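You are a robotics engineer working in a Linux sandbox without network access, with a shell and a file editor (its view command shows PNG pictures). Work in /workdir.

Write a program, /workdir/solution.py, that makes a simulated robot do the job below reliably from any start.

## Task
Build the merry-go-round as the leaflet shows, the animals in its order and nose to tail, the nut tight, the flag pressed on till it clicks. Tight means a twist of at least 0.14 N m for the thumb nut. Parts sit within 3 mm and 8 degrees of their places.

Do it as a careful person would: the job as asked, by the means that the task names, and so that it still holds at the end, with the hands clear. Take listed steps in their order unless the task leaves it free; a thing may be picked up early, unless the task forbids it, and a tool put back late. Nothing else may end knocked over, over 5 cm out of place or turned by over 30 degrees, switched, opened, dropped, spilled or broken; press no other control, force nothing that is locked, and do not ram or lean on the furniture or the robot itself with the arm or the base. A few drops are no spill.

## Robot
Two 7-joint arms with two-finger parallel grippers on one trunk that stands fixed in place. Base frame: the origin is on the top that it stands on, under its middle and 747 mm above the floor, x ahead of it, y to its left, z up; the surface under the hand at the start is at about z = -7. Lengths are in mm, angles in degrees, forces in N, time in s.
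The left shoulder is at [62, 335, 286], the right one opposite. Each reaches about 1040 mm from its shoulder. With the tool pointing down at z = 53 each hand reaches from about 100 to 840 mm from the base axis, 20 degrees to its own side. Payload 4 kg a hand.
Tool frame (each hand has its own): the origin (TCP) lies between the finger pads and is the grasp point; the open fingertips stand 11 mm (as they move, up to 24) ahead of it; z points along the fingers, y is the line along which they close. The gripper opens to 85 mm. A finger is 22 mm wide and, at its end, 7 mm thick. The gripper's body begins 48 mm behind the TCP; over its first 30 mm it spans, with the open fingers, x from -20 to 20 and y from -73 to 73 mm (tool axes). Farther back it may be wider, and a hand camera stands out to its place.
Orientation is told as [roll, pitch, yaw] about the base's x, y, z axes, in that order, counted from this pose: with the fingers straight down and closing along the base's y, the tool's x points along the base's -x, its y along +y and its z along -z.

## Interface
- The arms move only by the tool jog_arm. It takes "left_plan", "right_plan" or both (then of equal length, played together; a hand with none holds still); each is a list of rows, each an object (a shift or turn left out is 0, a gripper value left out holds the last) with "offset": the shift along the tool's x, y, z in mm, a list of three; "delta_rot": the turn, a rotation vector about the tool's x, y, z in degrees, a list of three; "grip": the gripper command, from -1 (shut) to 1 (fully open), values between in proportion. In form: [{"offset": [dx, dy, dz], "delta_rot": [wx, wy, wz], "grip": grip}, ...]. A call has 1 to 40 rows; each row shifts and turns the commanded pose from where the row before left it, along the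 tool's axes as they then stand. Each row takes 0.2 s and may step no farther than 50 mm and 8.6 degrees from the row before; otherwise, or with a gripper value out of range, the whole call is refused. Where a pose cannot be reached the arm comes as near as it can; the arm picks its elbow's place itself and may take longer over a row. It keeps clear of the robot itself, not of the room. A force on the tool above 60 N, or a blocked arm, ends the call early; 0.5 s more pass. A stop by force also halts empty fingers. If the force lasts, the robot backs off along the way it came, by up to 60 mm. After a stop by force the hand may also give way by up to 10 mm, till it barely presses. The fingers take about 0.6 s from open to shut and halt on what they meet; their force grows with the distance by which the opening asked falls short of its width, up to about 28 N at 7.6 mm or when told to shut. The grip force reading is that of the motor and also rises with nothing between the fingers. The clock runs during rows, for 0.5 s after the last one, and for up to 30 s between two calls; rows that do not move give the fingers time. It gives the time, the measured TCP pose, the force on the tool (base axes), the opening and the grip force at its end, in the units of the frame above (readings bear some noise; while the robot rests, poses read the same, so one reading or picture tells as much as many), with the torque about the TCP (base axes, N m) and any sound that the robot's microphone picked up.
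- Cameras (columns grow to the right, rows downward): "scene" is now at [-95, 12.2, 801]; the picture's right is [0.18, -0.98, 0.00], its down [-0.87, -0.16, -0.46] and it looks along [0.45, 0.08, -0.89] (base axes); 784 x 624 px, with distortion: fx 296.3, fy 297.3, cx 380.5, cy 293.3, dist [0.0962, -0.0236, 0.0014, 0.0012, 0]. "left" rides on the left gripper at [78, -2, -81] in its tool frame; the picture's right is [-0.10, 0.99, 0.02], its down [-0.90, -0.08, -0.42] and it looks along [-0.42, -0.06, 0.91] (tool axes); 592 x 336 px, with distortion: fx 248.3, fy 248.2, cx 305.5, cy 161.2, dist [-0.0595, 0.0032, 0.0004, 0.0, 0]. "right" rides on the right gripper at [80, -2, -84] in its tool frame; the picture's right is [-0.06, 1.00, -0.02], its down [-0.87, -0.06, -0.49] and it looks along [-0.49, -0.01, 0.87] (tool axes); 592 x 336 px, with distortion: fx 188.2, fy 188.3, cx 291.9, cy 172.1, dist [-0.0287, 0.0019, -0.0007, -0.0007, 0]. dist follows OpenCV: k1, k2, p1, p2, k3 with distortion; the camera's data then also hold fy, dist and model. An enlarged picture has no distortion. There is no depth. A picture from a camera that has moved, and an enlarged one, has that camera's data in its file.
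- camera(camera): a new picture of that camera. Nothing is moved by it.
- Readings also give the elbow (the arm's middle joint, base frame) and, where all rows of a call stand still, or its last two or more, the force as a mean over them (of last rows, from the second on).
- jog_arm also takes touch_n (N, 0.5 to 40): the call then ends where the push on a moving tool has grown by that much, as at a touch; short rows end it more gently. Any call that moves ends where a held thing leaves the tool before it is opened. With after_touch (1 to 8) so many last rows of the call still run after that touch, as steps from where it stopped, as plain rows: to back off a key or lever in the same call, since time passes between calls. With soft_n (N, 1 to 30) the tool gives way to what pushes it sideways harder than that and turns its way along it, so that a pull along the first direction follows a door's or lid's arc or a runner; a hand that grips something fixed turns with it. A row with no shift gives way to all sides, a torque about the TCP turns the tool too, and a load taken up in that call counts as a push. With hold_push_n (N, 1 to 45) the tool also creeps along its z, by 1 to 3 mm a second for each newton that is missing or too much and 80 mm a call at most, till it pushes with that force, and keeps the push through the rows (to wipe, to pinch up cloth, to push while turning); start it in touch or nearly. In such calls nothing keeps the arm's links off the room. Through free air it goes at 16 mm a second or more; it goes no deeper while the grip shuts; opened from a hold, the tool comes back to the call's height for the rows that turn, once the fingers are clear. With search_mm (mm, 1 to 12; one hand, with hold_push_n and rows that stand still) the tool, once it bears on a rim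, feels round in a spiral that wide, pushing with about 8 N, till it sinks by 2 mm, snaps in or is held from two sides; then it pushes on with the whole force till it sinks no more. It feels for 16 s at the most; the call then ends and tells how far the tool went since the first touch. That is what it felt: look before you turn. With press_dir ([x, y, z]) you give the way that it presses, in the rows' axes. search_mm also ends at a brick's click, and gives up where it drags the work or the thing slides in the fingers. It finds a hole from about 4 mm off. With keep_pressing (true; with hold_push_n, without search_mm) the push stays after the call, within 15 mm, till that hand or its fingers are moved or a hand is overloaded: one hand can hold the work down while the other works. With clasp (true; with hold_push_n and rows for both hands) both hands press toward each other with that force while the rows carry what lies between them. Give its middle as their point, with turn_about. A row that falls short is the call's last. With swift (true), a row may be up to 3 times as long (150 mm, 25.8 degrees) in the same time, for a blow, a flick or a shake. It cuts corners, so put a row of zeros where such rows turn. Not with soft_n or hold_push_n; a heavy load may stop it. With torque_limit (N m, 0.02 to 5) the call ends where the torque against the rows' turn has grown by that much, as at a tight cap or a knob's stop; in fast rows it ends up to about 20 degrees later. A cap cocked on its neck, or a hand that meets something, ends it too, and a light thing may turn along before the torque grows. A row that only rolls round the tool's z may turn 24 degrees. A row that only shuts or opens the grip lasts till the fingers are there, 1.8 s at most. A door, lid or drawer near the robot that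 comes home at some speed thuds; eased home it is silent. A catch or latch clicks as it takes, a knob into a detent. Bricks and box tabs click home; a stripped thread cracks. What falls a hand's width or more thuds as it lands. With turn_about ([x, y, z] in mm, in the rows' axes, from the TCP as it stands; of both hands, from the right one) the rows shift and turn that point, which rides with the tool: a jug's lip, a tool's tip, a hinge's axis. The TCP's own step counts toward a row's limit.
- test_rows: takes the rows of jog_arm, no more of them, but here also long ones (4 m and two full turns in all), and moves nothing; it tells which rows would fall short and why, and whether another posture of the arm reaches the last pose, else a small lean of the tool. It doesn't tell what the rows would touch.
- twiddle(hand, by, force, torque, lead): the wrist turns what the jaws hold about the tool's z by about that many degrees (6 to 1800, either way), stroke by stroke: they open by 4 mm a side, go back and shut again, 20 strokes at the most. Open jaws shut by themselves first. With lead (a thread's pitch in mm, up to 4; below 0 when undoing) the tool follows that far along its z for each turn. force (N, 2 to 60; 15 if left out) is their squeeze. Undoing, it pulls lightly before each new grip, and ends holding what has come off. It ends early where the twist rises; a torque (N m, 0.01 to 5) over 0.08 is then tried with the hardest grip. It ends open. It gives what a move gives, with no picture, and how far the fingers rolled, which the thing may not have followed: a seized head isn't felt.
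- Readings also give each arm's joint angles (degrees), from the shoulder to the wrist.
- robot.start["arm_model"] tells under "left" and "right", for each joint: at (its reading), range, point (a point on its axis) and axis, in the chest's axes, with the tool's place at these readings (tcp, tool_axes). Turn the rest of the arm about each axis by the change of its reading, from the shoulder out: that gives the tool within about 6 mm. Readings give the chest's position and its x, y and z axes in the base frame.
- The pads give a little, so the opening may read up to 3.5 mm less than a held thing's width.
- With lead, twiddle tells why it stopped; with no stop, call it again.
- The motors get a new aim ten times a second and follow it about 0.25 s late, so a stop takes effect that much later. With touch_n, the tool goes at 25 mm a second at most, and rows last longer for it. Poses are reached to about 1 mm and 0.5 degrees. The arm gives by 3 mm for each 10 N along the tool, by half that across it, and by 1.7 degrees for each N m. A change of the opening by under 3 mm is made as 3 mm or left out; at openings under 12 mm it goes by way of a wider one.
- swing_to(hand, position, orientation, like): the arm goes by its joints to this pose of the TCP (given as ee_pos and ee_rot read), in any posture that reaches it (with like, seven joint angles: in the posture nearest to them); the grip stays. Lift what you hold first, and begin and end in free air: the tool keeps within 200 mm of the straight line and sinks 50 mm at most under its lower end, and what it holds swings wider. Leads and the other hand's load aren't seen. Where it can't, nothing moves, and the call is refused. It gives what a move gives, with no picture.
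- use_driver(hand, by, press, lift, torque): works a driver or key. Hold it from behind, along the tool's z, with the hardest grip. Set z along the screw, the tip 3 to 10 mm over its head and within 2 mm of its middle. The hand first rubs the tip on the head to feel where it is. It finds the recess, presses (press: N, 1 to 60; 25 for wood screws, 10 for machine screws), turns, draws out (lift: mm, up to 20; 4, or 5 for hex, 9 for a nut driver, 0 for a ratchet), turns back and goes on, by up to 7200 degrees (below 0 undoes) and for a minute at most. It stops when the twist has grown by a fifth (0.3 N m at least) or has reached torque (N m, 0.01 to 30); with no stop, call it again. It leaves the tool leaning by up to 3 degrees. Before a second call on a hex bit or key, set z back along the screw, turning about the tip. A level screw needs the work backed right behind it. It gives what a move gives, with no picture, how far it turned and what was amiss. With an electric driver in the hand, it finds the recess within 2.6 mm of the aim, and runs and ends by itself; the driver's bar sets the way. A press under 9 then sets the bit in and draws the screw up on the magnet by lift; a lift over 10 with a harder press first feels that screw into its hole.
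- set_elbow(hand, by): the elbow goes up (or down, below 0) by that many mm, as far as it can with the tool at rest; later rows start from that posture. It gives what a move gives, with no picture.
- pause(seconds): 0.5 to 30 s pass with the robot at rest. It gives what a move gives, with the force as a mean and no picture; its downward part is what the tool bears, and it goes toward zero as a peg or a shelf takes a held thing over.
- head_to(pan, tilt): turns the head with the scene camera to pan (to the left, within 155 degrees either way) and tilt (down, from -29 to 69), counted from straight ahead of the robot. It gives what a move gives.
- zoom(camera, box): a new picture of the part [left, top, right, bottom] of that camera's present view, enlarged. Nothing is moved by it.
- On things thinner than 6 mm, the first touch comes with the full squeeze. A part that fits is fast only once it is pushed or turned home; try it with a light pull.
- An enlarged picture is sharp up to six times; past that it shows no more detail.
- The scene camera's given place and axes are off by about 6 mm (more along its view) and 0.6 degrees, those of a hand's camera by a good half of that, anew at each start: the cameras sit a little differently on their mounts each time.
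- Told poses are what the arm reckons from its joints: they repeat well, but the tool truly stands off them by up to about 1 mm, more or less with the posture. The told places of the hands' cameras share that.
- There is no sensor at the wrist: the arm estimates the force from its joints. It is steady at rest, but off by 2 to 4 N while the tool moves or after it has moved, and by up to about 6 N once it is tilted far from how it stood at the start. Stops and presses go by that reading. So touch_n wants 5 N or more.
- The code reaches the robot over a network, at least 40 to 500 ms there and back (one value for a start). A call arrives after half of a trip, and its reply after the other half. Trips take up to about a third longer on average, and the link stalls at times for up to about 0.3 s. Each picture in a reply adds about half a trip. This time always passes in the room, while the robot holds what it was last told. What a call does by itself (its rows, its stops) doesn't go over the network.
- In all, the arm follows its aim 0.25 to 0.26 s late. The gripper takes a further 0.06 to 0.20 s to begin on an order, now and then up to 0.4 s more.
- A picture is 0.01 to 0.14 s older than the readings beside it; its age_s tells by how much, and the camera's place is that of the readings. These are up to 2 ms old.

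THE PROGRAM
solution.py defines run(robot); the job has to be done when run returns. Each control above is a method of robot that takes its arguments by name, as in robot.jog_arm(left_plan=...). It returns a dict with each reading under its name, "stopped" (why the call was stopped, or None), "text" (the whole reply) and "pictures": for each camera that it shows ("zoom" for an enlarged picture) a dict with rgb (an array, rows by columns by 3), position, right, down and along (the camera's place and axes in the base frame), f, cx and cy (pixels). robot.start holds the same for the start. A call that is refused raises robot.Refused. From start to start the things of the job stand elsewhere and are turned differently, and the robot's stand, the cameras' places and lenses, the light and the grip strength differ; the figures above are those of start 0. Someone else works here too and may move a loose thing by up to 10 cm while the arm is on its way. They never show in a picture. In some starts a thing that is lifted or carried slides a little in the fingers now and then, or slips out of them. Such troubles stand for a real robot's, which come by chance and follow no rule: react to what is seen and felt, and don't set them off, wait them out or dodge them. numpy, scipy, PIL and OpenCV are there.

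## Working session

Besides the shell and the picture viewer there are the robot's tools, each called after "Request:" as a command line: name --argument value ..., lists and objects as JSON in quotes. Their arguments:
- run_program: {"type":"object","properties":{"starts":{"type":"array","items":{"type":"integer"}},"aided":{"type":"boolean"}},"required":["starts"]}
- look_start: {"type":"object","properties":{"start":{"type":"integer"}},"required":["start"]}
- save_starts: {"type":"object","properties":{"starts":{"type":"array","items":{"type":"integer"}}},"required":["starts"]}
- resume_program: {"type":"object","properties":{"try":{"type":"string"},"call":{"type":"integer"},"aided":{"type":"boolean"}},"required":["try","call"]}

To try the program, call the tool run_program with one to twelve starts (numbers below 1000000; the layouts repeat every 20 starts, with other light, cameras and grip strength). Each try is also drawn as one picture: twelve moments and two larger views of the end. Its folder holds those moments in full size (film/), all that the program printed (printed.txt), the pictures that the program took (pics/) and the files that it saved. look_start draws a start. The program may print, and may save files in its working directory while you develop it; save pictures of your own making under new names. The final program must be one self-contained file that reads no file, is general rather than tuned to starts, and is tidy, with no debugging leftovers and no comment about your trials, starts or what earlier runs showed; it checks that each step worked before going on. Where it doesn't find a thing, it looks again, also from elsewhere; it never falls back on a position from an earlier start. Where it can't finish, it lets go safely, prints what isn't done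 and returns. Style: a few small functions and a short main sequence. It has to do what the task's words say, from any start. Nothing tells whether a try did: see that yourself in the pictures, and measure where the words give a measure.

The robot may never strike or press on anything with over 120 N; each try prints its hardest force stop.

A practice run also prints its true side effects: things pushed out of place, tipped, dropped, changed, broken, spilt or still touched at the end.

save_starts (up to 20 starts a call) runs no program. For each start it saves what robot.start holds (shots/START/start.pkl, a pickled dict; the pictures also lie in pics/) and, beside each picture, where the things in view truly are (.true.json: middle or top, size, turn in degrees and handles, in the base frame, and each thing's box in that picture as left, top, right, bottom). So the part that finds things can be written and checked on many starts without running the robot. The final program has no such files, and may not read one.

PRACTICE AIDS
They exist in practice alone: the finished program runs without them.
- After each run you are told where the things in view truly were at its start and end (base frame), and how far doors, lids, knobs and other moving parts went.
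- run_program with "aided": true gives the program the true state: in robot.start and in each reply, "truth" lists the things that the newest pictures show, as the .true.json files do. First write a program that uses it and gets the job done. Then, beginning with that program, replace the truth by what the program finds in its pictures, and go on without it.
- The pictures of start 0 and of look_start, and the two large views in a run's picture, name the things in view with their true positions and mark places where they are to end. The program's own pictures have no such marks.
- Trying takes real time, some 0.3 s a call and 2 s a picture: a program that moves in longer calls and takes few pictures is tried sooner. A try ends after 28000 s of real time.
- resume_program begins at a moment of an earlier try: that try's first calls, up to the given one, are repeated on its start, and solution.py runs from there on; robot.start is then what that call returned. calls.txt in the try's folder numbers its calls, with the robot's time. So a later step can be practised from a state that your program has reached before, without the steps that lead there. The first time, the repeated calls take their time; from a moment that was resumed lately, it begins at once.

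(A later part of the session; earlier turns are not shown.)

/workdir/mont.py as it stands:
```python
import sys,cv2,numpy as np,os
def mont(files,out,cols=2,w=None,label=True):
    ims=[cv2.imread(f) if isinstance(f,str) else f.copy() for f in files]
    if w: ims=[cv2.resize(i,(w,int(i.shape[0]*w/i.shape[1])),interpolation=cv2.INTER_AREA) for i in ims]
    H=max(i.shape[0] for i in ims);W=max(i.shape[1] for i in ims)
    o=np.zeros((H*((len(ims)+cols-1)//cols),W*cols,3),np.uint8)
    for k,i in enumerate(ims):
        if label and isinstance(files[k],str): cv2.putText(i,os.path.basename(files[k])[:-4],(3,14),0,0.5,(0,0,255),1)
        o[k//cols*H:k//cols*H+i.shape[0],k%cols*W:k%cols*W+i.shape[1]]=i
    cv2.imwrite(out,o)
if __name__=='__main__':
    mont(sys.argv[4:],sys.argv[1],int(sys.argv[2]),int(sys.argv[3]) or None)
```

View /workdir/runs/049_start72/film.png

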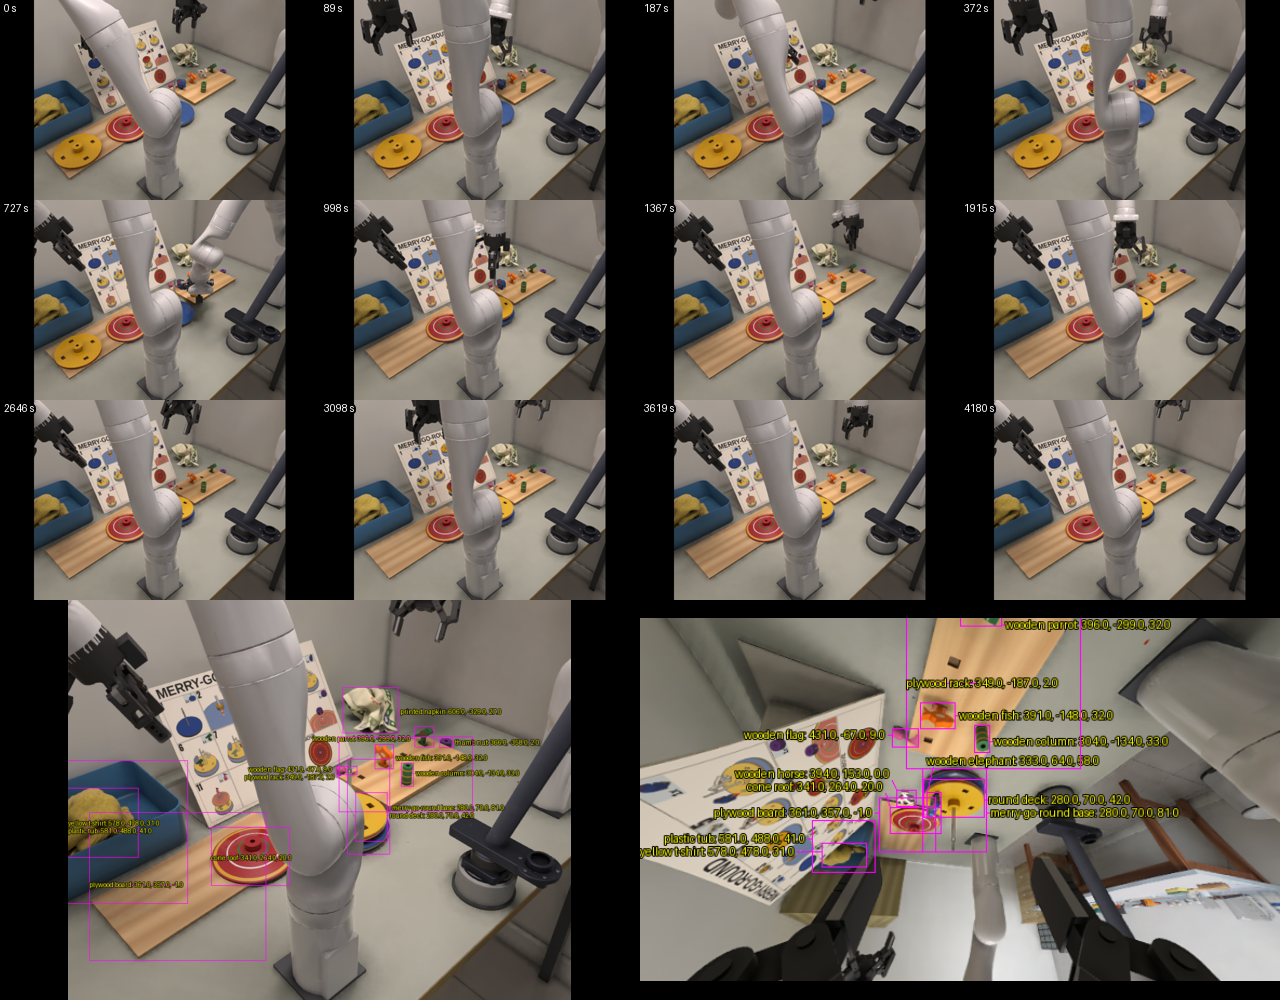

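```bash
cd /workdir && cat src/g_find.py && cat raw2.py && ls runs/049_start72 && ls runs/049_start72/pics | wc -l && head -c 1500 runs/049_start72/calls.txt
```

```text
# ---------------------------------------------------------------- finding things

def lookouts(hand, ahead):
    """Tool poses from which the camera looks over the table, or ahead at the leaflet."""
    if ahead:
        return [tool_at((270, y * hand.side, 410), 0, lean) @ shift(*-hand.mount[:3, 3])
                for y, lean in product((10, 110, -70), (17, 35))]
    places = (400, 370, 180, 0), (330, 330, 180, 10), (410, 120, 180, 0), (400, 220, 130, 10), (330, 300, 250, 0)
    return [tool_at((x, y * hand.side, 350), yaw * hand.side, lean) for x, y, yaw, lean in places]


def post(hand):
    """A parking pose from which the camera looks across at the merry-go-round."""
    aside = np.array([110, 300 * hand.side, 0])
    return tool_at(hand.room['base'].middle + aside + [0, 0, 230], bearing(-aside), 30)


def spot(hand, overview, name):
    """Enlarges the likeliest places of a thing in an overview, and notes it if one of them shows it."""
    room, found = hand.room, []
    hunches = [list(room.guesses(overview, name, place, (0, 20, 40))) for place in room.spots(overview, name)[:4]]
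    if name in HEIGHTS and room[name].pose is not None:  # it may have slipped down the rod
        hunches.append([room[name].at(room.seat(name) @ turn('z', bearing(room[name].pose[:, 0])))])
    for guesses in hunches:
        reach = max(14, PATCHES[name][1] * 0.8)
        picture = hand.picture(np.mean([guess.middle for guess in guesses], 0), room[name].size.max() / 2 + reach + 8)
        seen = recognise(picture, guesses, reach, room.others(name))
        found += [(score, thing) for score, thing in seen if name == 'leaflet' or picture.tint(thing) > 0.15]
        if any(score > SURE for score, _ in found):
            break
    if found:
        room.note(room.settled(max(found, key=itemgetter(0))[1], overview.eye))


def search(hand, *names, skip=0):
    """Finds things anywhere on the table: from where the hands are, then from one lookout after another."""
    room, hands, ahead = hand.room, (hand, hand.partner), 'leaflet' in names
    room.known -= set(names)
    stations = [(each, each.pose) for each in hands if not ahead]
    stations += [(each, pose) for each in hands for pose in lookouts(each, ahead)]
    for each, pose in stations[skip:] + stations[:skip]:
        each.travel(pose)
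        if not each.held and pose[2, 3] > 240:
            each.open(85)
        overview = each.picture()
        for name in names:
            if name not in room.known:
                spot(each, overview, name)
        if room.known.issuperset(names):
            return
    raise Trouble('not found: ' + ', '.join(set(names) - room.known))


def go_to_see(hand, thing, options):
    """Goes to that one of some (cost, tool pose) options that suits best for a picture of a thing."""
    def surcharge(pose):
        cost = hand.strain([pose, shift(z=100) @ pose]) + hand.room.whim()
        if cost < np.inf:
            cost += hand.crowding([pose], hand.opening, 5 if hand.held else 25)
        if cost < np.inf:
            view = Picture(hand, hand.lens, pose, hand.blinds(pose))
            cost += 4 - 4 * view.share(thing, hand.room.others(thing.name))
            if thing.name in ANIMALS:  # seen edge on, head and tail look much the same
                cost += 5 * max(0, 0.3 - abs(unit(view.eye - thing.middle) @ thing.pose[:3, 1]))
        return cost
    pose = cheapest(options, surcharge)
    if pose is None:
        raise Trouble(f'there is no view of the {thing.name}')
    hand.travel(pose)


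def viewpoints(hand, thing, earlier, aside=0, leans=(-50, -27, 0, 15, 30)):
    """Costs and tool poses that aim the camera at a thing, or aside of it; cheap if unlike earlier pictures."""
    now = posture(hand.shoulder, hand.pose)
    for yaw, lean, farther in product(range(0, 360, 20), leans, (0, 60, 130)):
        tool = tool_at((0, 0, 0), yaw, lean)
        eye, sight = (tool @ hand.mount)[:3, 3], (tool @ hand.mount)[:3, :3] @ unit([aside, 0, 1])
        pose = shift(*(thing.middle - sight * (215 + thing.size.max() / 3 + farther) - eye)) @ tool
        alike = sum(6 * max(0, 0.6 - norm(sight - unit(thing.middle - picture.eye)))
                    + 0.4 * pose[:3, 1] @ picture.tool[:3, 1] for picture in earlier)
        yield alike + farther / 120 + abs(lean - 8) / 70 + abs(posture(hand.shoulder, pose) - now).max() / 200, pose


def look(hand, name, earlier, *style):
    """A picture of a thing from a new side, and its likeliest poses; if it is gone, it is found anew."""
    room, earlier = hand.room, list(earlier)
    for skip in 0, 0, 2, 4:
        if name not in room.known:
            search(hand, name, skip=skip)
        thing = room[name]
        go_to_see(hand, thing, viewpoints(hand, thing, earlier, *style))
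        picture = hand.portrait(thing)
        found = recognise(picture, [thing, *room.guesses(picture, name, thing.patch)], 14, room.others(name))
        if found:
            room.note(found[0][1])
            return picture, [thing for _, thing in found]
        earlier.append(picture)
        room.known.discard(name)
    raise Trouble(f'the {name} cannot be made out')


def locate(hand, name):
    """Measures the pose of a thing from two sides."""
    room, views = hand.room, []
    for _ in range(5):
        views.insert(0, look(hand, name, [picture for picture, _ in views]))
        for view in views[1:]:
            pictures, found = zip(view, views[0])
            eyes = [picture.eye for picture in pictures]
            middle = crossing(eyes, [things[0].middle for things in found])
            _, thing = max((fit(guess.centred(middle), pictures, (3, 3, 3, 8, 8, 8), 2.5, room.others(name))
                            for things in found for guess in things[:2]), key=itemgetter(0))
            if min(picture.score(thing, room.others(name)) for picture in pictures) > SEEN - 0.05:
                return room.note(room.settled(thing, np.mean(eyes, 0)))
    raise Trouble(f'the views of the {name} do not agree')


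def glance(hand, thing, spread):
    """Corrects the pose of a thing from where the hand is; tells whether it is still about there, or hidden."""
    def merit(pair):
        return pair[0] - abs(bearing((inv(thing.pose) @ pair[1].pose)[:, 0])) ** 2 / 45000

    picture, others = hand.portrait(thing), hand.room.others(thing.name)
    spin = 180 // len(thing.alike()) if thing.name == 'deck' else 0
    spun = [thing.at(thing.pose @ turn('z', yaw)) for yaw in range(-spin, spin + 1, 3)]
    slid = sorted((picture.slide(guess, 6, 1.5) for guess in spun), key=merit)
    score, seen = max((fit(guess, [picture], spread, 2, others) for _, guess in [(0, thing)] + slid[-3:]), key=merit)
    if score > SEEN - 0.1:
        hand.room.note(seen)
    return score > SEEN - 0.1 or picture.share(thing, others) < 0.35


def calibrate(hand, size_spread):
    """Finds how the camera truly sits on the hand, from views of the base that have to agree."""
    room, told, matches = hand.room, hand.mount, []

    def change(values):
        hand.mount = told @ from_vector(values)
        return room['base'].at(shift(*values[6:9]) @ level(room['base'].pose), 1 + values[9])

    for style in list(product((-0.6, 0.6), ((0, 15), (-50, -40)))) * 6:
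        before = room['base']
        picture, _ = look(hand, 'base', [match[0] for match in matches], *style)
        if norm((room['base'].middle - before.middle)[:2]) > 20:
            matches = []
        matches += picture.match(room['base'], 0.7)
        if len(matches) == 8:
            base = solve(change, (3, 3, 5, 0.35, 0.35, 0.35, 20, 20, 20, size_spread), matches)
            if min(match[0].score(base) for match in matches) > SEEN - 0.1:
                return room.measure(base)
            matches, hand.mount = matches[4:], told
    raise Trouble(f'the views of the {hand.name} camera do not agree')


ICONS = (110.5, 0, 257), (190.5, 0, 257), (-129.5, 0, 172), (-49.5, 0, 172)  # of the leaflet's four animal steps


def read_leaflet(hand):
    """The animals in the order in which the leaflet's steps show them."""
    for pose in lookouts(hand, True):
        hand.travel(pose)
        spot(hand, hand.picture(), 'leaflet')
        shares = []
        for icon in apply(hand.room['leaflet'].pose @ SHEET, ICONS):
            picture = hand.picture(icon, 30)
            pixels = picture.project(icon) + np.mgrid[-9:10, -9:10].T * picture.focal / norm(icon - picture.eye)
            colours = sample(picture.rgb, pixels)
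            shares.append([0 if name == 'horse' else likeness(colours, name, 45).mean() for name in ANIMALS])
        steps, animals = linear_sum_assignment(shares, maximize=True)
        if sorted(np.array(shares)[steps, animals])[1] > 0.05:
            return [ANIMALS[k] for k in animals]
    raise Trouble('the leaflet cannot be read')
import glob,sys,cv2
from mont import mont
r,s,a,b,step=map(int,sys.argv[1:6]); D=f'/workdir/runs/{r:03d}_start{s}'
T={int(l.split()[0]):l.split()[1] for l in open(D+'/calls.txt') if l.split()[0].isdigit()}
F=sorted(glob.glob(D+'/pics/*zoom*.png'),key=lambda f:int(f.split('/')[-1].split('_')[0])); ims=[]
for k in range(a,min(b,len(F)),step):
    n=int(F[k].split('/')[-1].split('_')[0]); im=cv2.imread(F[k])[::-1,::-1].copy(); cv2.putText(im,f'{k} {n}',(3,40),0,1.4,(0,0,255),3); ims.append(im)
mont(ims,sys.argv[6] if len(sys.argv)>6 else 'v/a.png',7,200); print(len(F))
calls.txt
film
film.png
pics
printed.txt
solution.py
732
1 0.3 s camera
2 0.9 s camera
3 2.8 s jog_arm
4 4.4 s jog_arm
5 12.5 s swing_to
6 13.0 s zoom
7 21.2 s swing_to
8 21.6 s zoom
9 25.2 s jog_arm
10 28.7 s jog_arm
11 29.9 s set_elbow
12 33.0 s jog_arm
13 34.2 s jog_arm
14 34.8 s zoom
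15 35.5 s zoom
16 38.2 s jog_arm
17 40.3 s jog_arm
18 42.5 s jog_arm
19 44.7 s jog_arm
20 45.9 s jog_arm
21 46.4 s zoom
22 47.1 s zoom
23 49.5 s jog_arm
24 49.9 s zoom
25 52.6 s jog_arm
26 54.8 s jog_arm
27 56.9 s set_elbow
28 59.1 s jog_arm
29 61.2 s jog_arm
30 62.7 s set_elbow
31 63.2 s zoom
32 67.0 s jog_arm
33 68.2 s jog_arm
34 68.7 s zoom
35 72.5 s jog_arm
36 73.8 s set_elbow
37 75.5 s jog_arm
38 76.7 s set_elbow
39 77.2 s zoom
40 81.1 s jog_arm
41 83.2 s jog_arm
42 84.9 s set_elbow
43 85.3 s zoom
44 89.2 s jog_arm
45 91.8 s jog_arm
46 92.2 s zoom
47 94.9 s jog_arm
48 97.0 s jog_arm
49 99.2 s jog_arm
50 101.3 s jog_arm
51 103.2 s set_elbow
52 104.3 s jog_arm
53 104.8 s zoom
54 107.5 s jog_arm
55 109.7 s jog_arm
56 111.8 s jog_arm
57 113.5 s set_elbow
58 115.6 s jog_arm
59 117.8 s jog_arm
60 119.9 s set_elbow
61 121.3 s jog_arm
62 121.8 s zoom
63 126.5 s jog_arm
64 128.4 s jog_arm
65 128.9 s zoom
66 129.6 s zoom
67 130.6 s zoom
68 131.3 s zoom
69 132.1 s zoom
70 132.8 s zoom
71 137.2 s jog_arm
72 140.6 s jog_arm
73 143.7 s jog_arm
74 144.2 s zoom
75 147.9 s jog_arm
76 150.5 s jog_arm
77 151.0 s zoom
78 153.7 s jog_arm
79 155.8 s jog_arm
80 157.4 s set_elbow
81 159.6 s jog_arm
82 161.2 s set_elbow
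83 163.4 s jog_arm
84 165.6 s jog_arm
85 167.1 s
```

```bash
cd /workdir && python raw2.py 49 72 0 366 6 v/a.png && awk '$4=="zoom"{k++; if(k%6==1) printf "%d:%s@%s ", k-1,$1,$2}' runs/049_start72/calls.txt
```

```text
361
0:6@13.0 6:24@49.9 12:53@104.8 18:69@132.1 24:94@183.7 30:130@254.9 36:136@280.4 42:142@297.3 48:151@326.1 54:171@377.2 60:195@434.9 66:227@518.3 72:242@551.9 78:265@604.1 84:290@659.2 90:333@746.4 96:363@807.9 102:385@860.6 108:411@931.7 114:446@1018.9 120:474@1090.7 126:505@1158.2 132:554@1301.0 138:581@1352.3 144:613@1469.1 150:620@1529.5 156:634@1618.9 162:645@1681.8 168:659@1747.4 174:669@1795.9 180:682@1862.5 186:696@1928.5 192:724@2028.9 198:741@2081.6 204:750@2147.5 210:759@2204.6 216:772@2262.7 222:785@2332.5 228:814@2438.8 234:821@2458.9 240:845@2546.4 246:872@2662.4 252:882@2723.4 258:897@2811.8 264:907@2872.9 270:920@2934.7 276:932@3001.1 282:943@3069.6 288:953@3138.6 294:964@3209.2 300:978@3282.9 306:997@3381.5 312:1021@3458.5 318:1040@3548.8 324:1062@3623.9 330:1084@3722.4 336:1104@3791.5 342:1123@3889.2 348:1147@3971.3 354:1172@4074.0 360:1190@4141.3 
```

View /workdir/v/a.png

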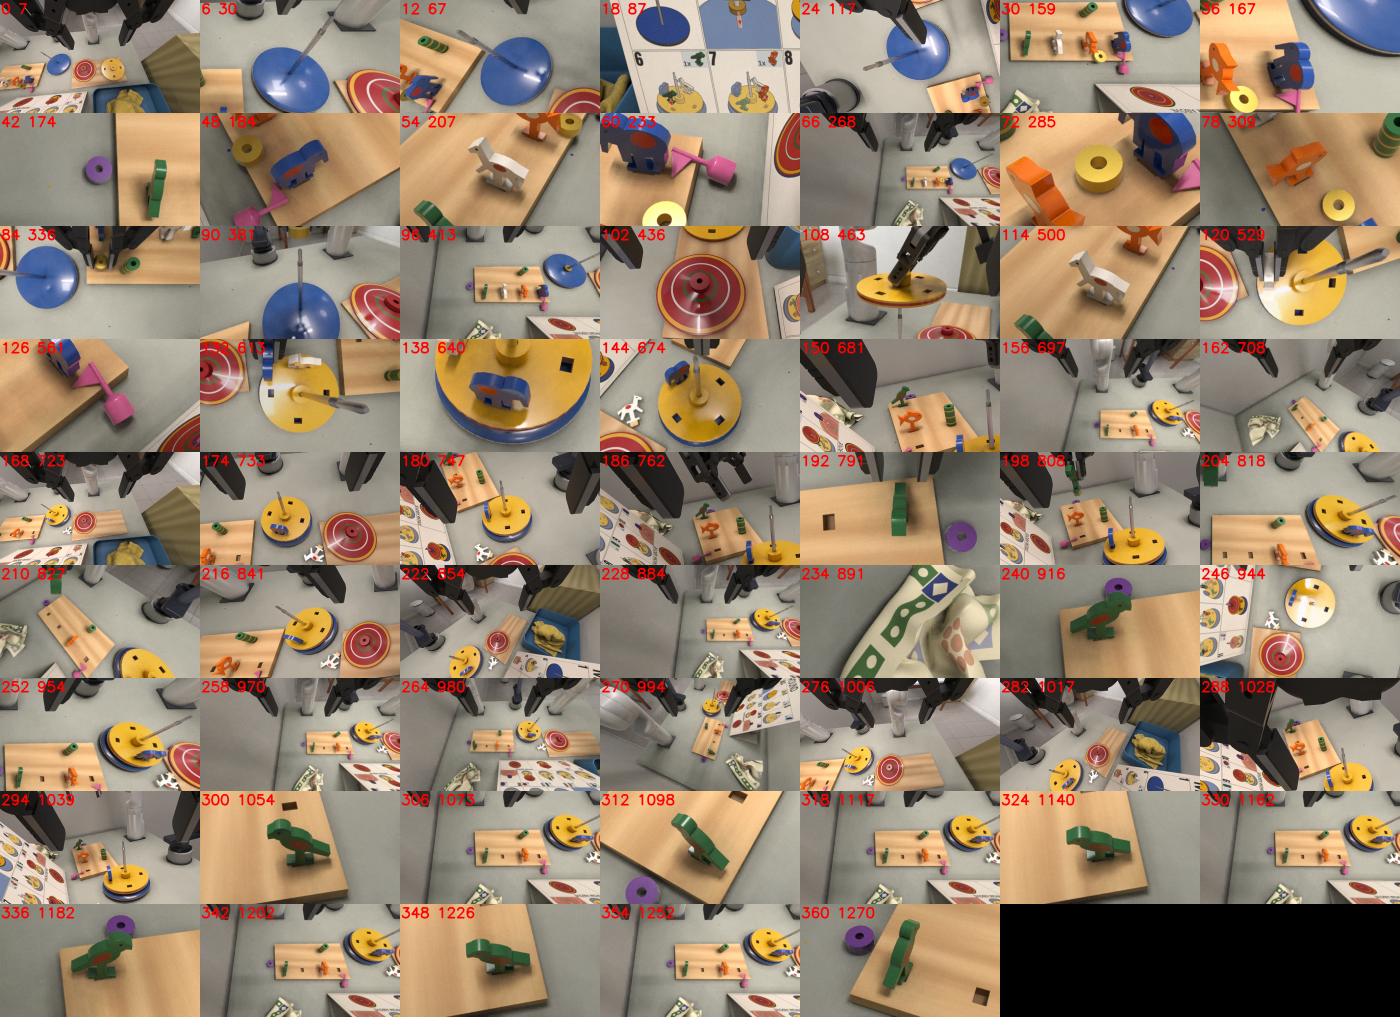

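```bash
cd /workdir && sed -i 's/,7,200)/,int(__import__("os").environ.get("C",7)),1400\/\/int(__import__("os").environ.get("C",7)))/' raw2.py && C=5 python raw2.py 49 72 121 146 1 v/a.png && awk '$4=="zoom"{k++} $1>=545 && $1<=615{printf "%s@%s:%s%s ", $1,$2,substr($4,1,4),($4=="zoom"?k-1:"")}' runs/049_start72/calls.txt
```

```text
361
545@1284.4:zoom131 546@1286.0:jog_ 547@1287.1:jog_ 548@1288.3:jog_ 549@1291.1:jog_ 550@1292.7:jog_ 551@1294.9:jog_ 552@1297.8:jog_ 553@1300.6:jog_ 554@1301.0:zoom132 555@1304.1:jog_ 556@1305.4:jog_ 557@1307.6:jog_ 558@1308.1:zoom133 559@1310.1:jog_ 560@1310.5:zoom134 561@1311.2:zoom135 562@1314.7:zoom136 563@1317.5:jog_ 564@1318.7:jog_ 565@1319.9:jog_ 566@1321.1:jog_ 567@1322.2:jog_ 568@1323.4:jog_ 569@1324.8:jog_ 570@1326.1:jog_ 571@1327.2:jog_ 572@1331.8:jog_ 573@1333.2:jog_ 574@1334.8:jog_ 575@1338.2:jog_ 576@1338.7:zoom137 577@1346.3:jog_ 578@1348.6:jog_ 579@1350.7:jog_ 580@1351.9:jog_ 581@1352.3:zoom138 582@1355.4:zoom139 583@1360.7:jog_ 584@1361.9:jog_ 585@1362.3:zoom140 586@1367.2:jog_ 587@1368.8:set_ 588@1372.2:jog_ 589@1373.8:set_ 590@1375.4:jog_ 591@1375.9:zoom141 592@1407.6:jog_ 593@1411.4:jog_ 594@1414.7:jog_ 595@1416.7:jog_ 596@1419.6:jog_ 597@1420.1:zoom142 598@1423.1:jog_ 599@1424.3:jog_ 600@1425.4:jog_ 601@1428.2:jog_ 602@1431.2:jog_ 603@1438.6:jog_ 604@1440.0:jog_ 605@1441.1:jog_ 606@1443.9:jog_ 607@1446.6:jog_ 608@1447.1:zoom143 609@1462.7:jog_ 610@1464.8:jog_ 611@1467.0:jog_ 612@1468.7:jog_ 613@1469.1:zoom144 614@1482.4:zoom145 615@1483.2:zoom146 
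```

View /workdir/v/a.png

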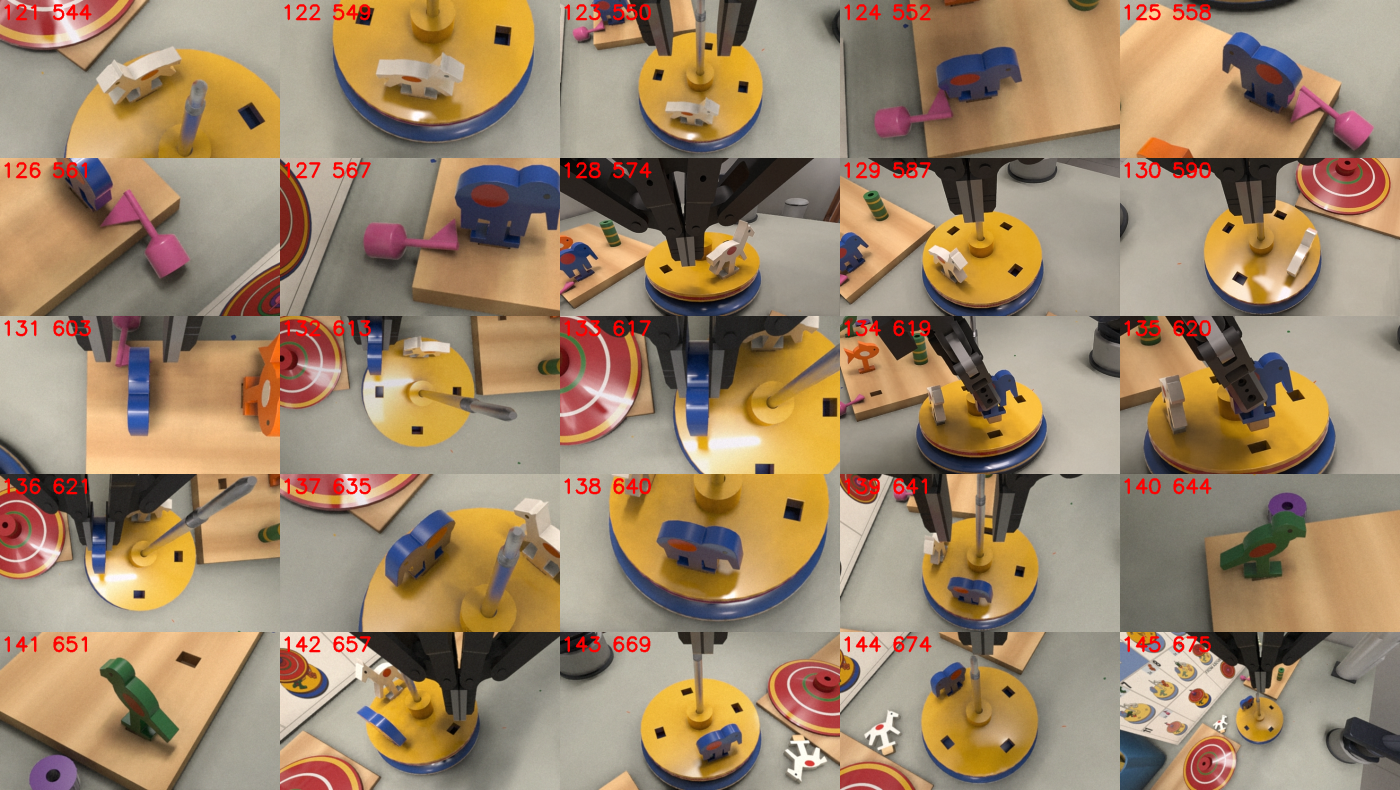

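```bash
cd /workdir && cat src/e_room.py src/f_hand.py
```

```text
# ---------------------------------------------------------------- the room

HEIGHTS = {'base': 0, 'collar': 20, 'deck': 30, 'column': 58, 'roof': 102, 'nut': 134, 'flag': 150}
ROD_TIP = 161


def plane(height):
    """A grid of points over the table."""
    return np.mgrid[-40:640:2.0, -700:720:2.0, :1].transpose(3, 1, 2, 0)[0] + [0, 0, height]


class Room:
    """What is known about the table and the things on it."""

    def __init__(self):
        self.things = {name: Thing(name) for name in SHAPES}
        self.known, self.built, self.order = set(), ['base'], list(ANIMALS)
        self.table, self.sides, self.growths = -5.0, (-460, 460), (0.93, 1, 1.07)
        self.clicked, self.setbacks = False, 0
        arm = [Solid(rectangle(0, 50, -20, 400)), block(112, 112, 30, shift(z=10))]
        mast = [Solid(rectangle(0, 60, -20, 900)), block(145, 110, 80, shift(12, 0, 170))]
        self.fixtures = [Thing('arm', 1, shift(60, y), arm) for y in (-330, 330)] + [Thing('mast', 1, shift(), mast)]

    def __getitem__(self, name):
        return self.things[name]

    @property
    def anchor(self):
        """The topmost of the large discs on the rod: it shows where the merry-go-round stands."""
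        return self[[name for name in self.built if name in ('base', 'deck', 'roof')][-1]]

    def whim(self):
        """A random cost that grows with each setback, so that a step is tried in other ways."""
        return self.setbacks * np.random.random()

    def others(self, *names):
        """All that is known but the named things; the animals that are built in count as a part of the deck."""
        names += tuple(name for name in self.built if name in ANIMALS)
        return [self[name] for name in SHAPES if name in self.known and name not in names] + self.fixtures

    def count_built(self, name, built):
        self.built = [part for part in self.built if part != name] + [name] * built
        riders = [SHAPES[animal][0].at(slot) for animal, slot in zip(self.order, DECK_SLOTS) if animal in self.built]
        self.things['deck'] = Thing('deck', self['deck'].scale, self['deck'].pose, SHAPES['deck'] + riders)

    @contextmanager
    def without(self, names):
        known, self.known = self.known, self.known - set(names)
        yield
        self.known = known

    def gap(self, thing, *ignored):
        """How far a thing is from the nearest other one, up to 30 mm."""
        return min(other.distance(thing.points, 30).min(initial=30) for other in self.others(thing.name, *ignored))

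    def put(self, thing):
        self.things[thing.name] = thing
        self.known.add(thing.name)

    def move_built(self, motion):
        for name in self.built:
            self.put(self[name].at(motion @ self[name].pose))

    def note(self, thing):
        """Takes over a new sighting; what is built moves as one."""
        if thing.name == self.anchor.name and self.anchor.pose is not None:
            thing = thing.at(max(thing.alike(), key=lambda pose: pose[:3, 0] @ self.anchor.pose[:3, 0]))
            self.move_built(level(thing.pose) @ inv(level(self.anchor.pose)))
        self.put(thing)

    def measure(self, base):
        """Takes the table's height and extent and the size of the kit from the base."""
        self.table, self.growths = base.pose[2, 3], (1,)
        self.sides = min(-460, base.pose[1, 3] - 620), max(460, base.pose[1, 3] + 560)
        self.note(base)
        for name in SHAPES.keys() - {'leaflet'}:
            self[name].scale = base.scale

    def note_tub(self, hand):
        """Makes an obstacle of the blue tub that stands behind the parts, and of all that is behind it."""
        picture = hand.picture(blinds=hand.blinds(hand.pose) + [self['leaflet'].points])
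        grid = plane(self.table + 100)
        blue = sample(likeness(picture.rgb, 'base') * picture.clear, picture.project(grid)) > 0.6
        blobs = cv2.connectedComponents(cv2.medianBlur(np.uint8(blue & (grid[..., 1] > self['base'].middle[1] + 190)), 3))[1]
        points = grid[(blobs > 0) & (np.bincount(blobs.ravel())[blobs] > 600)]
        if len(points):
            hull = cv2.convexHull(np.float32(points[:, None, :2] + [(-13, -13), (-13, 13), (250, 0)]).reshape(-1, 2))
            outline = cv2.approxPolyDP(hull, 3, True)[:, 0] @ [1, 1j]
            self.fixtures.append(Thing('tub', 1, shift(z=self.table + 100), [slab(outline, 100)]))

    def seat(self, name):
        """The pose of a part in the finished merry-go-round."""
        scale = self['base'].scale
        if name in ANIMALS:
            return level(self['deck'].pose) @ scaled(DECK_SLOTS[self.order.index(name)], scale)
        return shift(*self.anchor.pose[:3, 3]) @ shift(z=(HEIGHTS[name] - HEIGHTS[self.anchor.name]) * scale)

    def ground(self, point, name):
        """The height of the top on which a thing would rest at a point."""
        plumb = np.r_[point[:2], self.table] + np.c_[50:-0.1:-0.2] * [0, 0, 1]
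        inside = plumb[:, 2] < self.table + 0.1
        for top in self.others(name):
            if top.name in ('rack', 'base', 'deck', 'roof') and name not in ('rack', 'base', 'leaflet'):
                inside |= top.distance(plumb, 1) < 0.1
        return self[name].pose[2, 3] if name in self.built[1:] else plumb[inside.argmax(), 2]

    def settled(self, thing, eye):
        """A sighting rid of a tilt too slight to be seen, and drawn out of its ground along the line of sight."""
        if thing.name in RINGS:
            thing = thing.at(thing.alike()[0])
        if tilt(thing.pose) * thing.size.max() < 190:
            thing = thing.at(level(thing.pose)).centred(thing.middle)
        bottom, sight = thing.pose[2, 3] if tilt(thing.pose) < 10 else thing.points[:, 2].min(), unit(eye - thing.middle)
        sunk = (self.ground(thing.middle, thing.name) - bottom) / sight[2]
        return thing.centred(thing.middle + sight * sunk * (0 < sunk < 9 and thing.name not in ('leaflet', *self.built)))

    def spots(self, picture, name):
        """The likeliest places of a thing by its colour, leaving out what is known to be something else."""
        hue, radius, place = PATCHES[name]
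        grid = plane(self.table + place[2])
        like = sample(likeness(picture.rgb, name) * picture.clear, picture.project(grid))
        patch = cv2.GaussianBlur(like, (0, 0), radius / 4) - cv2.GaussianBlur(like, (0, 0), radius * 0.8)
        peaks = (patch == cv2.dilate(patch, np.ones((radius, radius)))) & (patch > 0.05)
        if name == 'rack':  # the board on the other side is of the same wood
            peaks &= grid[..., 1] < self['base'].middle[1]
        away = 200
        for haunt in self[name], self['rack' if name in ANIMALS else name]:
            if haunt.pose is not None:
                away = np.minimum(haunt.distance(grid[peaks], 200), away)
        spots = grid[peaks][np.argsort(-patch[peaks] / (away + 100))]
        rays = spots[:, None] + unit(picture.eye - spots)[:, None] * np.c_[-30:400:5]
        mimics = [other for other in self.others(name, 'rack') if other.name not in PATCHES or other.name == 'leaflet'
                  or other.name != 'horse' and np.cos(np.radians(PATCHES[other.name][0] - (hue or 0))) > 0.85]
        return spots[np.all([other.distance(rays, 5).min(1, initial=9) > 3 for other in mimics], axis=0)]

    def guesses(self, picture, name, spot, rises=(0,)):
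        """A thing in each pose in which it might show its colour at a spot, or higher up on the line of sight."""
        sight = picture.eye - spot
        grounds = {self.ground(spot + sight * rise / sight[2], name) for rise in rises}
        for way, ground, growth in product(self[name].resting_ways(), grounds, self.growths if name == 'base' else [1]):
            patch = self[name].at(way).patch
            place = spot + sight * (ground + patch[2] - spot[2]) / sight[2]
            yield self[name].at(shift(*(place - patch)) @ way, growth)


# ---------------------------------------------------------------- the hands

def fingertip(opening):
    """How far the fingertips stand ahead of the tool's origin."""
    return np.interp(opening, [0, 30, 50, 70, 85], [24.5, 23.5, 21, 16.5, 11.5])


def spaced(start, end, spacing):
    return np.linspace(start, end, int(np.max(np.abs(np.subtract(end, start))) / spacing) + 2)


@lru_cache(None)
def gripper(opening):
    """Points that fill the gripper, piece by piece, from cross-sections (z, x from and to, y from and to)."""
    tip, half = fingertip(opening), opening / 2
    finger = [(tip, -11, 11, half, half + 7), (tip - 7, -11, 11, half, half + 13.5), (tip - 37, -11, 11, half, half + 14),
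              (tip - 44, -19.5, 19.5, half + 4, 35 + opening * 0.4), (tip - 93, -19.5, 19.5, 8, 65 + opening / 11)]
    body = [(-48, -30, 30, 0, 20), (-78, -38, 38, 0, 38), (-84, -55, 40, 0, 30), (-125, -55, 45, 0, 38),
            (-140, -46, 75, 0, 46), (-350, -46, 55, 0, 46)]
    camera = [(-80, 66, 98, 0, 16), (-112, 40, 98, 0, 16)]
    pieces = []
    for part, side in product((finger, body, camera), (-1, 1)):
        for near, far in zip(part, part[1:]):
            gap = 4 + (tip - near[0]) / 14
            pieces.append(np.array([(x, y * side, z) for z, *sides in spaced(near, far, gap)
                                    for x, y in product(spaced(*sides[:2], gap), spaced(*sides[2:], gap))]))
    return pieces


class Hand:
    """An arm with its gripper and camera. The pose of a held thing is kept in the tool's frame."""

    def __init__(self, robot, room, name):
        self.robot, self.room, self.name, self.side = robot, room, name, 1 if name == 'left' else -1
        self.shoulder = np.array([60, 330 * self.side, 286])
        self.limits = np.array([[-99 + 14 * self.side, -40, 20, -72, 18, -186],
                                [99 + 14 * self.side, 110, 141, 72, 112, 186]])
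        self.parking = tool_at((400, 370 * self.side, 350), 180, 0)
        self.held = self.partner = None
        self.read(robot.start)
        self.lens = robot.camera(camera=name)['pictures'][name]
        camera = shift(*self.lens['position'])
        camera[:3, :3] = np.c_[self.lens['right'], self.lens['down'], self.lens['along']]
        self.mount, self.grey = inv(self.pose) @ from_vector(to_vector(camera)), 1

    def read(self, reply):
        place, angles = reply[self.name + '_ee_pos'], reply[self.name + '_ee_rot']
        self.pose = shift(*place) @ turn('xyz', angles) @ turn('y', 180)
        self.opening = reply[self.name + '_gripper_width']
        self.joints, self.elbow = reply[self.name + '_joint angles'], reply[self.name + '_elbow']

    @property
    def down(self):
        return (-self.pose[2, :3]).tolist()

    def call(self, control, **arguments):
        try:
            reply = control(**arguments)
        except self.robot.Refused as refusal:
            raise Trouble(f'the robot refused: {refusal}') from None
        self.read(reply)
        self.room.clicked |= any(sound in reply['text'].partition('heard')[2] for sound in ('snap', 'click'))
        if self.held and ('left the tool' in reply['text'] or self.opening < 4):
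            lost, self.held = self.held, None
            self.room[lost.name].pose = self.pose @ lost.pose
            raise Trouble(f'the {lost.name} slipped out of the fingers')
        return reply

    def jog(self, rows, **options):
        return self.call(self.robot.jog_arm, **{self.name + '_plan': rows}, **options)

    def open(self, opening):
        self.held = None
        self.jog([{'grip': float(opening / 42.5 - 1)}])

    def follow(self, poses, step, **options):
        """Goes through poses in rows of at most step mm; tells whether a touch that it felt for ended that."""
        rows = []
        for start, end in zip([self.pose, *poses], poses):
            way = to_vector(inv(start) @ end)
            shares = spaced(0, 1, 1 / max(norm(way[:3]) / step, norm(way[3:]) / 8, 0.5))
            stops = [from_vector(way * share) for share in shares]
            rows += [to_vector(inv(a) @ b).tolist() for a, b in zip(stops, stops[1:])]
        for first in range(0, len(rows), 40):
            reply = self.jog([{'offset': row[:3], 'delta_rot': row[3:]} for row in rows[first:first + 40]], **options)
            if reply['stopped'] and not options and 'left the tool' not in reply['text']:
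                raise Trouble(f'the {self.name} hand was stopped on its way')
            if reply['stopped']:
                return True
        return False

    def miss(self, pose):
        return norm(to_vector(inv(self.pose) @ pose))

    def move(self, pose, step=12, within=0.3):
        """Goes straight to a pose through free air."""
        for _ in range(3):
            if self.miss(pose) > within:
                self.follow([pose], step)
        if self.miss(pose) > 3:
            raise Trouble(f'the {self.name} hand fell short of its aim')

    def feel(self, pose, step):
        """Goes slowly towards a pose; tells whether it touched something."""
        return self.follow([pose], step, touch_n=7)

    def sink(self, pose):
        """Goes down to a pose in steps. The joints stick a little, so each step takes out only part of the error."""
        for height in np.linspace(self.pose[2, 3], pose[2, 3], 7)[1:]:
            if self.feel(shift(*(pose - self.pose)[:2, 3] / 3, height - self.pose[2, 3]) @ self.pose, 3):
                break

    def rise(self):
        self.follow([shift(z=370 - self.pose[2, 3]) @ self.pose], 40)

    def raise_elbow(self):
        """Brings the elbow back up: it drifts aside as the tool turns, and must stay off the walls."""
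        drift = abs(np.sin(np.radians(self.joints[1])) * self.joints[2])
        if drift > (5 if abs(np.subtract(self.room.sides, self.elbow[1])).min() < 150 else 13):
            self.call(self.robot.set_elbow, hand=self.name, by=150)

    def swing(self, pose):
        """Goes to a pose by the joints, into the posture that the plans count on."""
        like = np.insert(posture(self.shoulder, pose) * [-self.side, 1, 1, self.side, 1, self.side], 2, 0)
        angles = Rotation.from_matrix((pose @ turn('y', 180))[:3, :3]).as_euler('xyz', degrees=True)
        self.call(self.robot.swing_to, hand=self.name, position=pose[:3, 3].tolist(), orientation=angles.tolist(),
                  like=like.tolist())

    def strain(self, poses, slack=0):
        """How near poses bring the joints to their ends; infinite if the arm cannot pass through them."""
        joints = np.unwrap([posture(self.shoulder, pose) for pose in poses], period=360, axis=0)
        joints[:, 5] -= 360 * round((joints[:, 5].min() + joints[:, 5].max()) / 720)
        straighter = [0, 0, 0, 0, min(8, 4 * self.room.setbacks), 0]  # a nearly straight wrist may flip over
        spare = np.minimum(joints - self.limits[0] + straighter, self.limits[1] - joints).min(0)
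        elbows = self.shoulder[1] + UPPER_ARM * np.sin(np.radians(joints[joints[:, 1] < 0, :2])).prod(1)
        walled = np.minimum(elbows - self.room.sides[0], self.room.sides[1] - elbows) < 125 - 3 * slack
        if spare.min() < -slack or walled.any() or abs(np.diff(joints, axis=0)).max(initial=0) > 120:
            return np.inf
        return np.exp(-spare / 12).sum()

    def crowding(self, poses, opening, margin=0):
        """How near the hand comes to things at some poses; infinite if it would not clear them."""
        own = np.concatenate(gripper(round(opening)))[::5 if margin else 1]
        load = self.held.points if self.held else own[:0]
        need = margin + 0.8 + np.r_[(fingertip(opening) - own[:, 2]) / 22, [0] * len(load)]
        points = np.array([apply(pose, np.r_[own, load]) for pose in poses])
        y, z = points[..., 1], points[..., 2]
        walls = np.minimum(y - self.room.sides[0], self.room.sides[1] - y) + np.r_[[margin] * len(own), [99] * len(load)]
        parked = self.partner.parking[:3, 3]
        gaps = [walls, z - self.room.table, np.maximum(self.side * (y - parked[1]) - 60, parked[2] - 30 - z)]
        gaps += [thing.distance(points, 25 + margin) for thing in self.room.others()]
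        tightness = np.array([(gap / need).min() for gap in gaps])
        return np.inf if tightness.min() < 1 else (tightness ** -2).sum()

    def clear_way(self, goal):
        """The lowest clear path to a goal: straight up, across by the joints and straight down."""
        def rises(pose, margin):
            for height in 0, 15, 30, 60, 100, 140, 180, 230, 290:
                above = shift(z=height) @ pose
                if self.strain([pose, above], 5) + self.crowding([above], self.opening, margin) < np.inf:
                    yield height, posture(self.shoulder, above)

        for margin in 25 if self.held else 10, 6, 0.5:
            ends = product(rises(self.pose, margin), rises(goal, margin))
            for (_, start), (_, end) in sorted(ends, key=lambda pair: pair[0][0] + pair[1][0]):
                start[5] += 360 * round((self.joints[6] * self.side - start[5]) / 360)  # the wrist may be past half a turn
                path = [forward(self.shoulder, joints) for joints in spaced(start, end, 2.2)]
                if self.crowding(path, self.opening, margin - 0.5) < np.inf:
                    return path

    def travel(self, goal, within=2):
        """Goes to a pose by a way that is clear of all that is known, with the other hand out of the way."""
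        if self.miss(goal) < 5:
            return self.move(goal, within=within)
        if goal is not self.parking:
            self.partner.travel(self.partner.parking)
        path = self.clear_way(goal)
        if path is None or self.joints[5] < 0:  # the plans do not hold for a wrist that has flipped over
            self.rise()
            self.swing(self.parking)
            path = self.clear_way(goal)
        if path is None:
            raise Trouble(f'the {self.name} hand has no clear way')
        self.move(path[0], within=2)
        poses = path[3:-1:3] + path[-1:]
        for first in range(0, len(poses), 6):
            self.follow(poses[first:first + 6], 40)
            self.raise_elbow()
        self.move(goal, within=within)

    def blinds(self, pose, with_held=True, depth=83):
        """The front pieces of the gripper at a pose, and what it holds, as clouds of points."""
        pieces = [piece for piece in gripper(round(self.opening)) if piece[:, 2].min() > -depth]
        return [apply(pose, piece) for piece in pieces + ([self.held.points] if self.held and with_held else [])]

    def picture(self, point=None, radius=0, blinds=None):
        """A picture of the camera's whole view, or of what lies within a radius of a point."""
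        size = np.array(self.lens['rgb'].shape[1::-1])
        middle = half = size / 2
        if point is not None:
            local = apply(inv(self.pose @ self.mount), point)
            ray = np.clip(local[:2] / max(local[2], 1), -2, 2)
            ray *= np.polyval([self.lens['dist'][1], self.lens['dist'][0], 1], ray @ ray)
            half = size * np.clip(radius * self.lens['f'] / max(local[2], 1) / size[1], 1 / 12, 1 / 2)
            middle = np.clip(ray * self.lens['f'] + [self.lens['cx'], self.lens['cy']], half, size - half)
        box = [round(edge) for edge in np.r_[middle - half, middle + half]]
        data = self.robot.zoom(camera=self.name, box=box)['pictures']['zoom']
        return Picture(self, data, self.pose, blinds or self.blinds(self.pose))

    def balance(self):
        """Takes the bare table in front of the robot as light grey."""
        picture = self.picture()
        pixels = picture.project(plane(0)[50:110, 200:500])
        self.grey = np.median(sample(picture.rgb, pixels)[sample(picture.clear, pixels) > 0.9], axis=0) / 1.35

    def portrait(self, thing, blinds=None):
        return self.picture(thing.middle, thing.size.max() / 2 + 18, blinds)
```

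```bash
cd /workdir && cat w2.py t55.py ex/res.py rs.py | cut -c1-260; ls runs/049_start72/pics | sed -n 285,300p; cat runs/049_start72/pics/657_zoom.json
```

```text
from t12 import *
from sh import Run
import dev
def state(run,st,k):
    room,L,R=world(st%20); room.order=['horse','elephant','parrot','fish']; r=Run(run,st); q=r.get(k).hand.room
    room.known=set()
    for n in q.known: room.put(q[n])
    room.built=q.built; room.table=q.table; room.count_built('x',False)
    for h in L,R: h.mount=[d for d in r.P if d['hand']==h.name][-1]['mount']
    return room,L,R
from w2 import *
import json
def ray(run,n,z):
    d=json.load(open(f'runs/{run}/pics/{n}_zoom.json')); o=np.array(d['position'])
    def f(u,v):
        r=np.array(d['along'])+np.array(d['right'])*(u-d['cx'])/d['f']+np.array(d['down'])*(v-d['cy'])/d['f']; return o+r*(z-o[2])/r[2]
    return f,d
def case(st):
    room,L,R=world(st%20); room.order=['horse','elephant','parrot','fish']
    for m in 'collar','deck','horse':
        room.put(room[m].at(room.seat(m)@turn('z',{58:57-90,66:-25-90}[st]*(m=='deck')))); room.count_built(m,True)
    n={58:920,66:746}[st]; f,d=ray(f'045_start{st}',n,room.table+8)
    cam=shift(*d['position']); cam[:3,:3]=np.c_[d['right'],d['down'],d['along']]
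    rgb=cv2.imread(f'runs/045_start{st}/pics/{n}_zoom.png')[...,::-1]; R.grey=np.median(rgb.reshape(-1,3),0)/1.35
    tool=cam@inv(R.mount); p=Picture(R,dict(rgb=rgb,f=d['f'],cx=d['cx'],cy=d['cy']),tool,[])
    found=recognise(p,list(room.guesses(p,'elephant',f(296,168))),14,room.others('elephant')); th=room.settled(found[0][1],p.eye); room.put(th)
    print(found[0][0],th.middle,tilt(th.pose),bearing(th.pose[:,2]),th.points[:,2].min(),room.table,room['horse'].middle,room['base'].middle)
    return room,L,R
if __name__=='__main__':
  room,L,R=case(int(sys.argv[1])); th=room['elephant']; room.setbacks=2
  G=drag.__globals__; G['pick']=lambda h,n,p,*a:print('PICK',h.name,yl(p),a); G['place']=lambda h,holder,g,o:print('PLACE',holder,g[:3,3],tilt(g),bearing(g[:,2]))
  G['stroke']=lambda h,P,n:print('STROKE',h.name,yl(P[0]),(P[-1]-P[0])[:3,3]); G['locate']=lambda *a:print('locate')
  for h in R,L:
    t0=time.time(); o=takes(h,th); print(h.name,len(o),sorted({yl(p[2]) for x in o for p in x[-1]}),carry(h,'elephant'),time.time()-t0)

_R={'things': {'base': (1.085904254823658, [[0.6461274467726349, -0.7632295346270893, 0.0, 259.37841918164537], [0.763229534627087, 0.6461274467726352, 0.0, 99.89921679346583], [0.0, 0.0, 1.0000000000000004, -0.6125813497999677], [0.0, 0.0, 0.0, 1.0]]), 'colla
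def prepare(right):
    left=right.partner; room=left.room; room.measure(Thing('base',_R['things']['base'][0],np.array(_R['base0']))); left.parking, right.parking = post(left), post(right)
    for n,(s,p) in _R['things'].items(): room[n].scale,room[n].pose=s,np.array(p)
    room.known,room.built,room.table,room.order=_R['known'],_R['built'],_R['table'],['horse','elephant','parrot','fish']; room.count_built('x',False)
    for h in left,right: h.mount,h.grey=map(np.array,_R['hands'][h.name])
_att=attempt; _skip=[14]
def attempt(*a):
    if len(a)==2: return prepare(a[0]) or True
    _skip[0]-=1
    return _skip[0]>=0 or _skip[0]>=-99 and _att(*a)
# rs.py RUN START K NSKIP : state of picture K as a resume prelude
from sh import *
r=Run(*sys.argv[1:3]); k=int(sys.argv[3]); d=r.P[k]
S=dict(things={n:(float(s),None if p is None else p.tolist()) for n,(s,p) in d['things'].items()},known=d['known'],built=d['built'],table=float(d['table']),
  hands={h:[(e['mount'].tolist(),np.array(e['grey']).tolist()) for e in r.P if e['hand']==h][-1] for h in('left','right')},base0=next(e for e in r.P if 'rack' in e['known'])['things']['base'][1].tolist())
open('ex/res.py','w').write(f'''
_R={S!r}
def prepare(right):
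    left=right.partner; room=left.room; room.measure(Thing('base',_R['things']['base'][0],np.array(_R['base0']))); left.parking, right.parking = post(left), post(right)
    for n,(s,p) in _R['things'].items(): room[n].scale,room[n].pose=s,np.array(p)
    room.known,room.built,room.table,room.order=_R['known'],_R['built'],_R['table'],['horse','elephant','parrot','fish']; room.count_built('x',False)
    for h in left,right: h.mount,h.grey=map(np.array,_R['hands'][h.name])
_att=attempt; _skip=[{sys.argv[4]}]
def attempt(*a):
    if len(a)==2: return prepare(a[0]) or True
    _skip[0]-=1
    return _skip[0]>=0 or _skip[0]>=-{sys.argv[5] if len(sys.argv)>5 else 99} and _att(*a)
''')
print('resume at call',d['n']-1,d['stack'],d['built'],d['held'] and d['held'][0])
190_zoom.json
190_zoom.png
193_zoom.json
193_zoom.png
198_zoom.json
198_zoom.png
200_zoom.json
200_zoom.png
205_zoom.json
205_zoom.png
207_zoom.json
207_zoom.png
211_zoom.json
211_zoom.png
215_zoom.json
215_zoom.png
{"position": [170.4, 143.7, 181.8], "right": [0.8479, 0.5292, 0.0309], "down": [0.483, -0.7953, 0.3665], "along": [0.2186, -0.2958, -0.9299], "f": 269.1, "cx": 214.7, "cy": 77.8, "age_s": 0.025}
```

```bash
cd /workdir && C=6 python raw2.py 49 74 100 136 1 v/b.png
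```

```text
193
```

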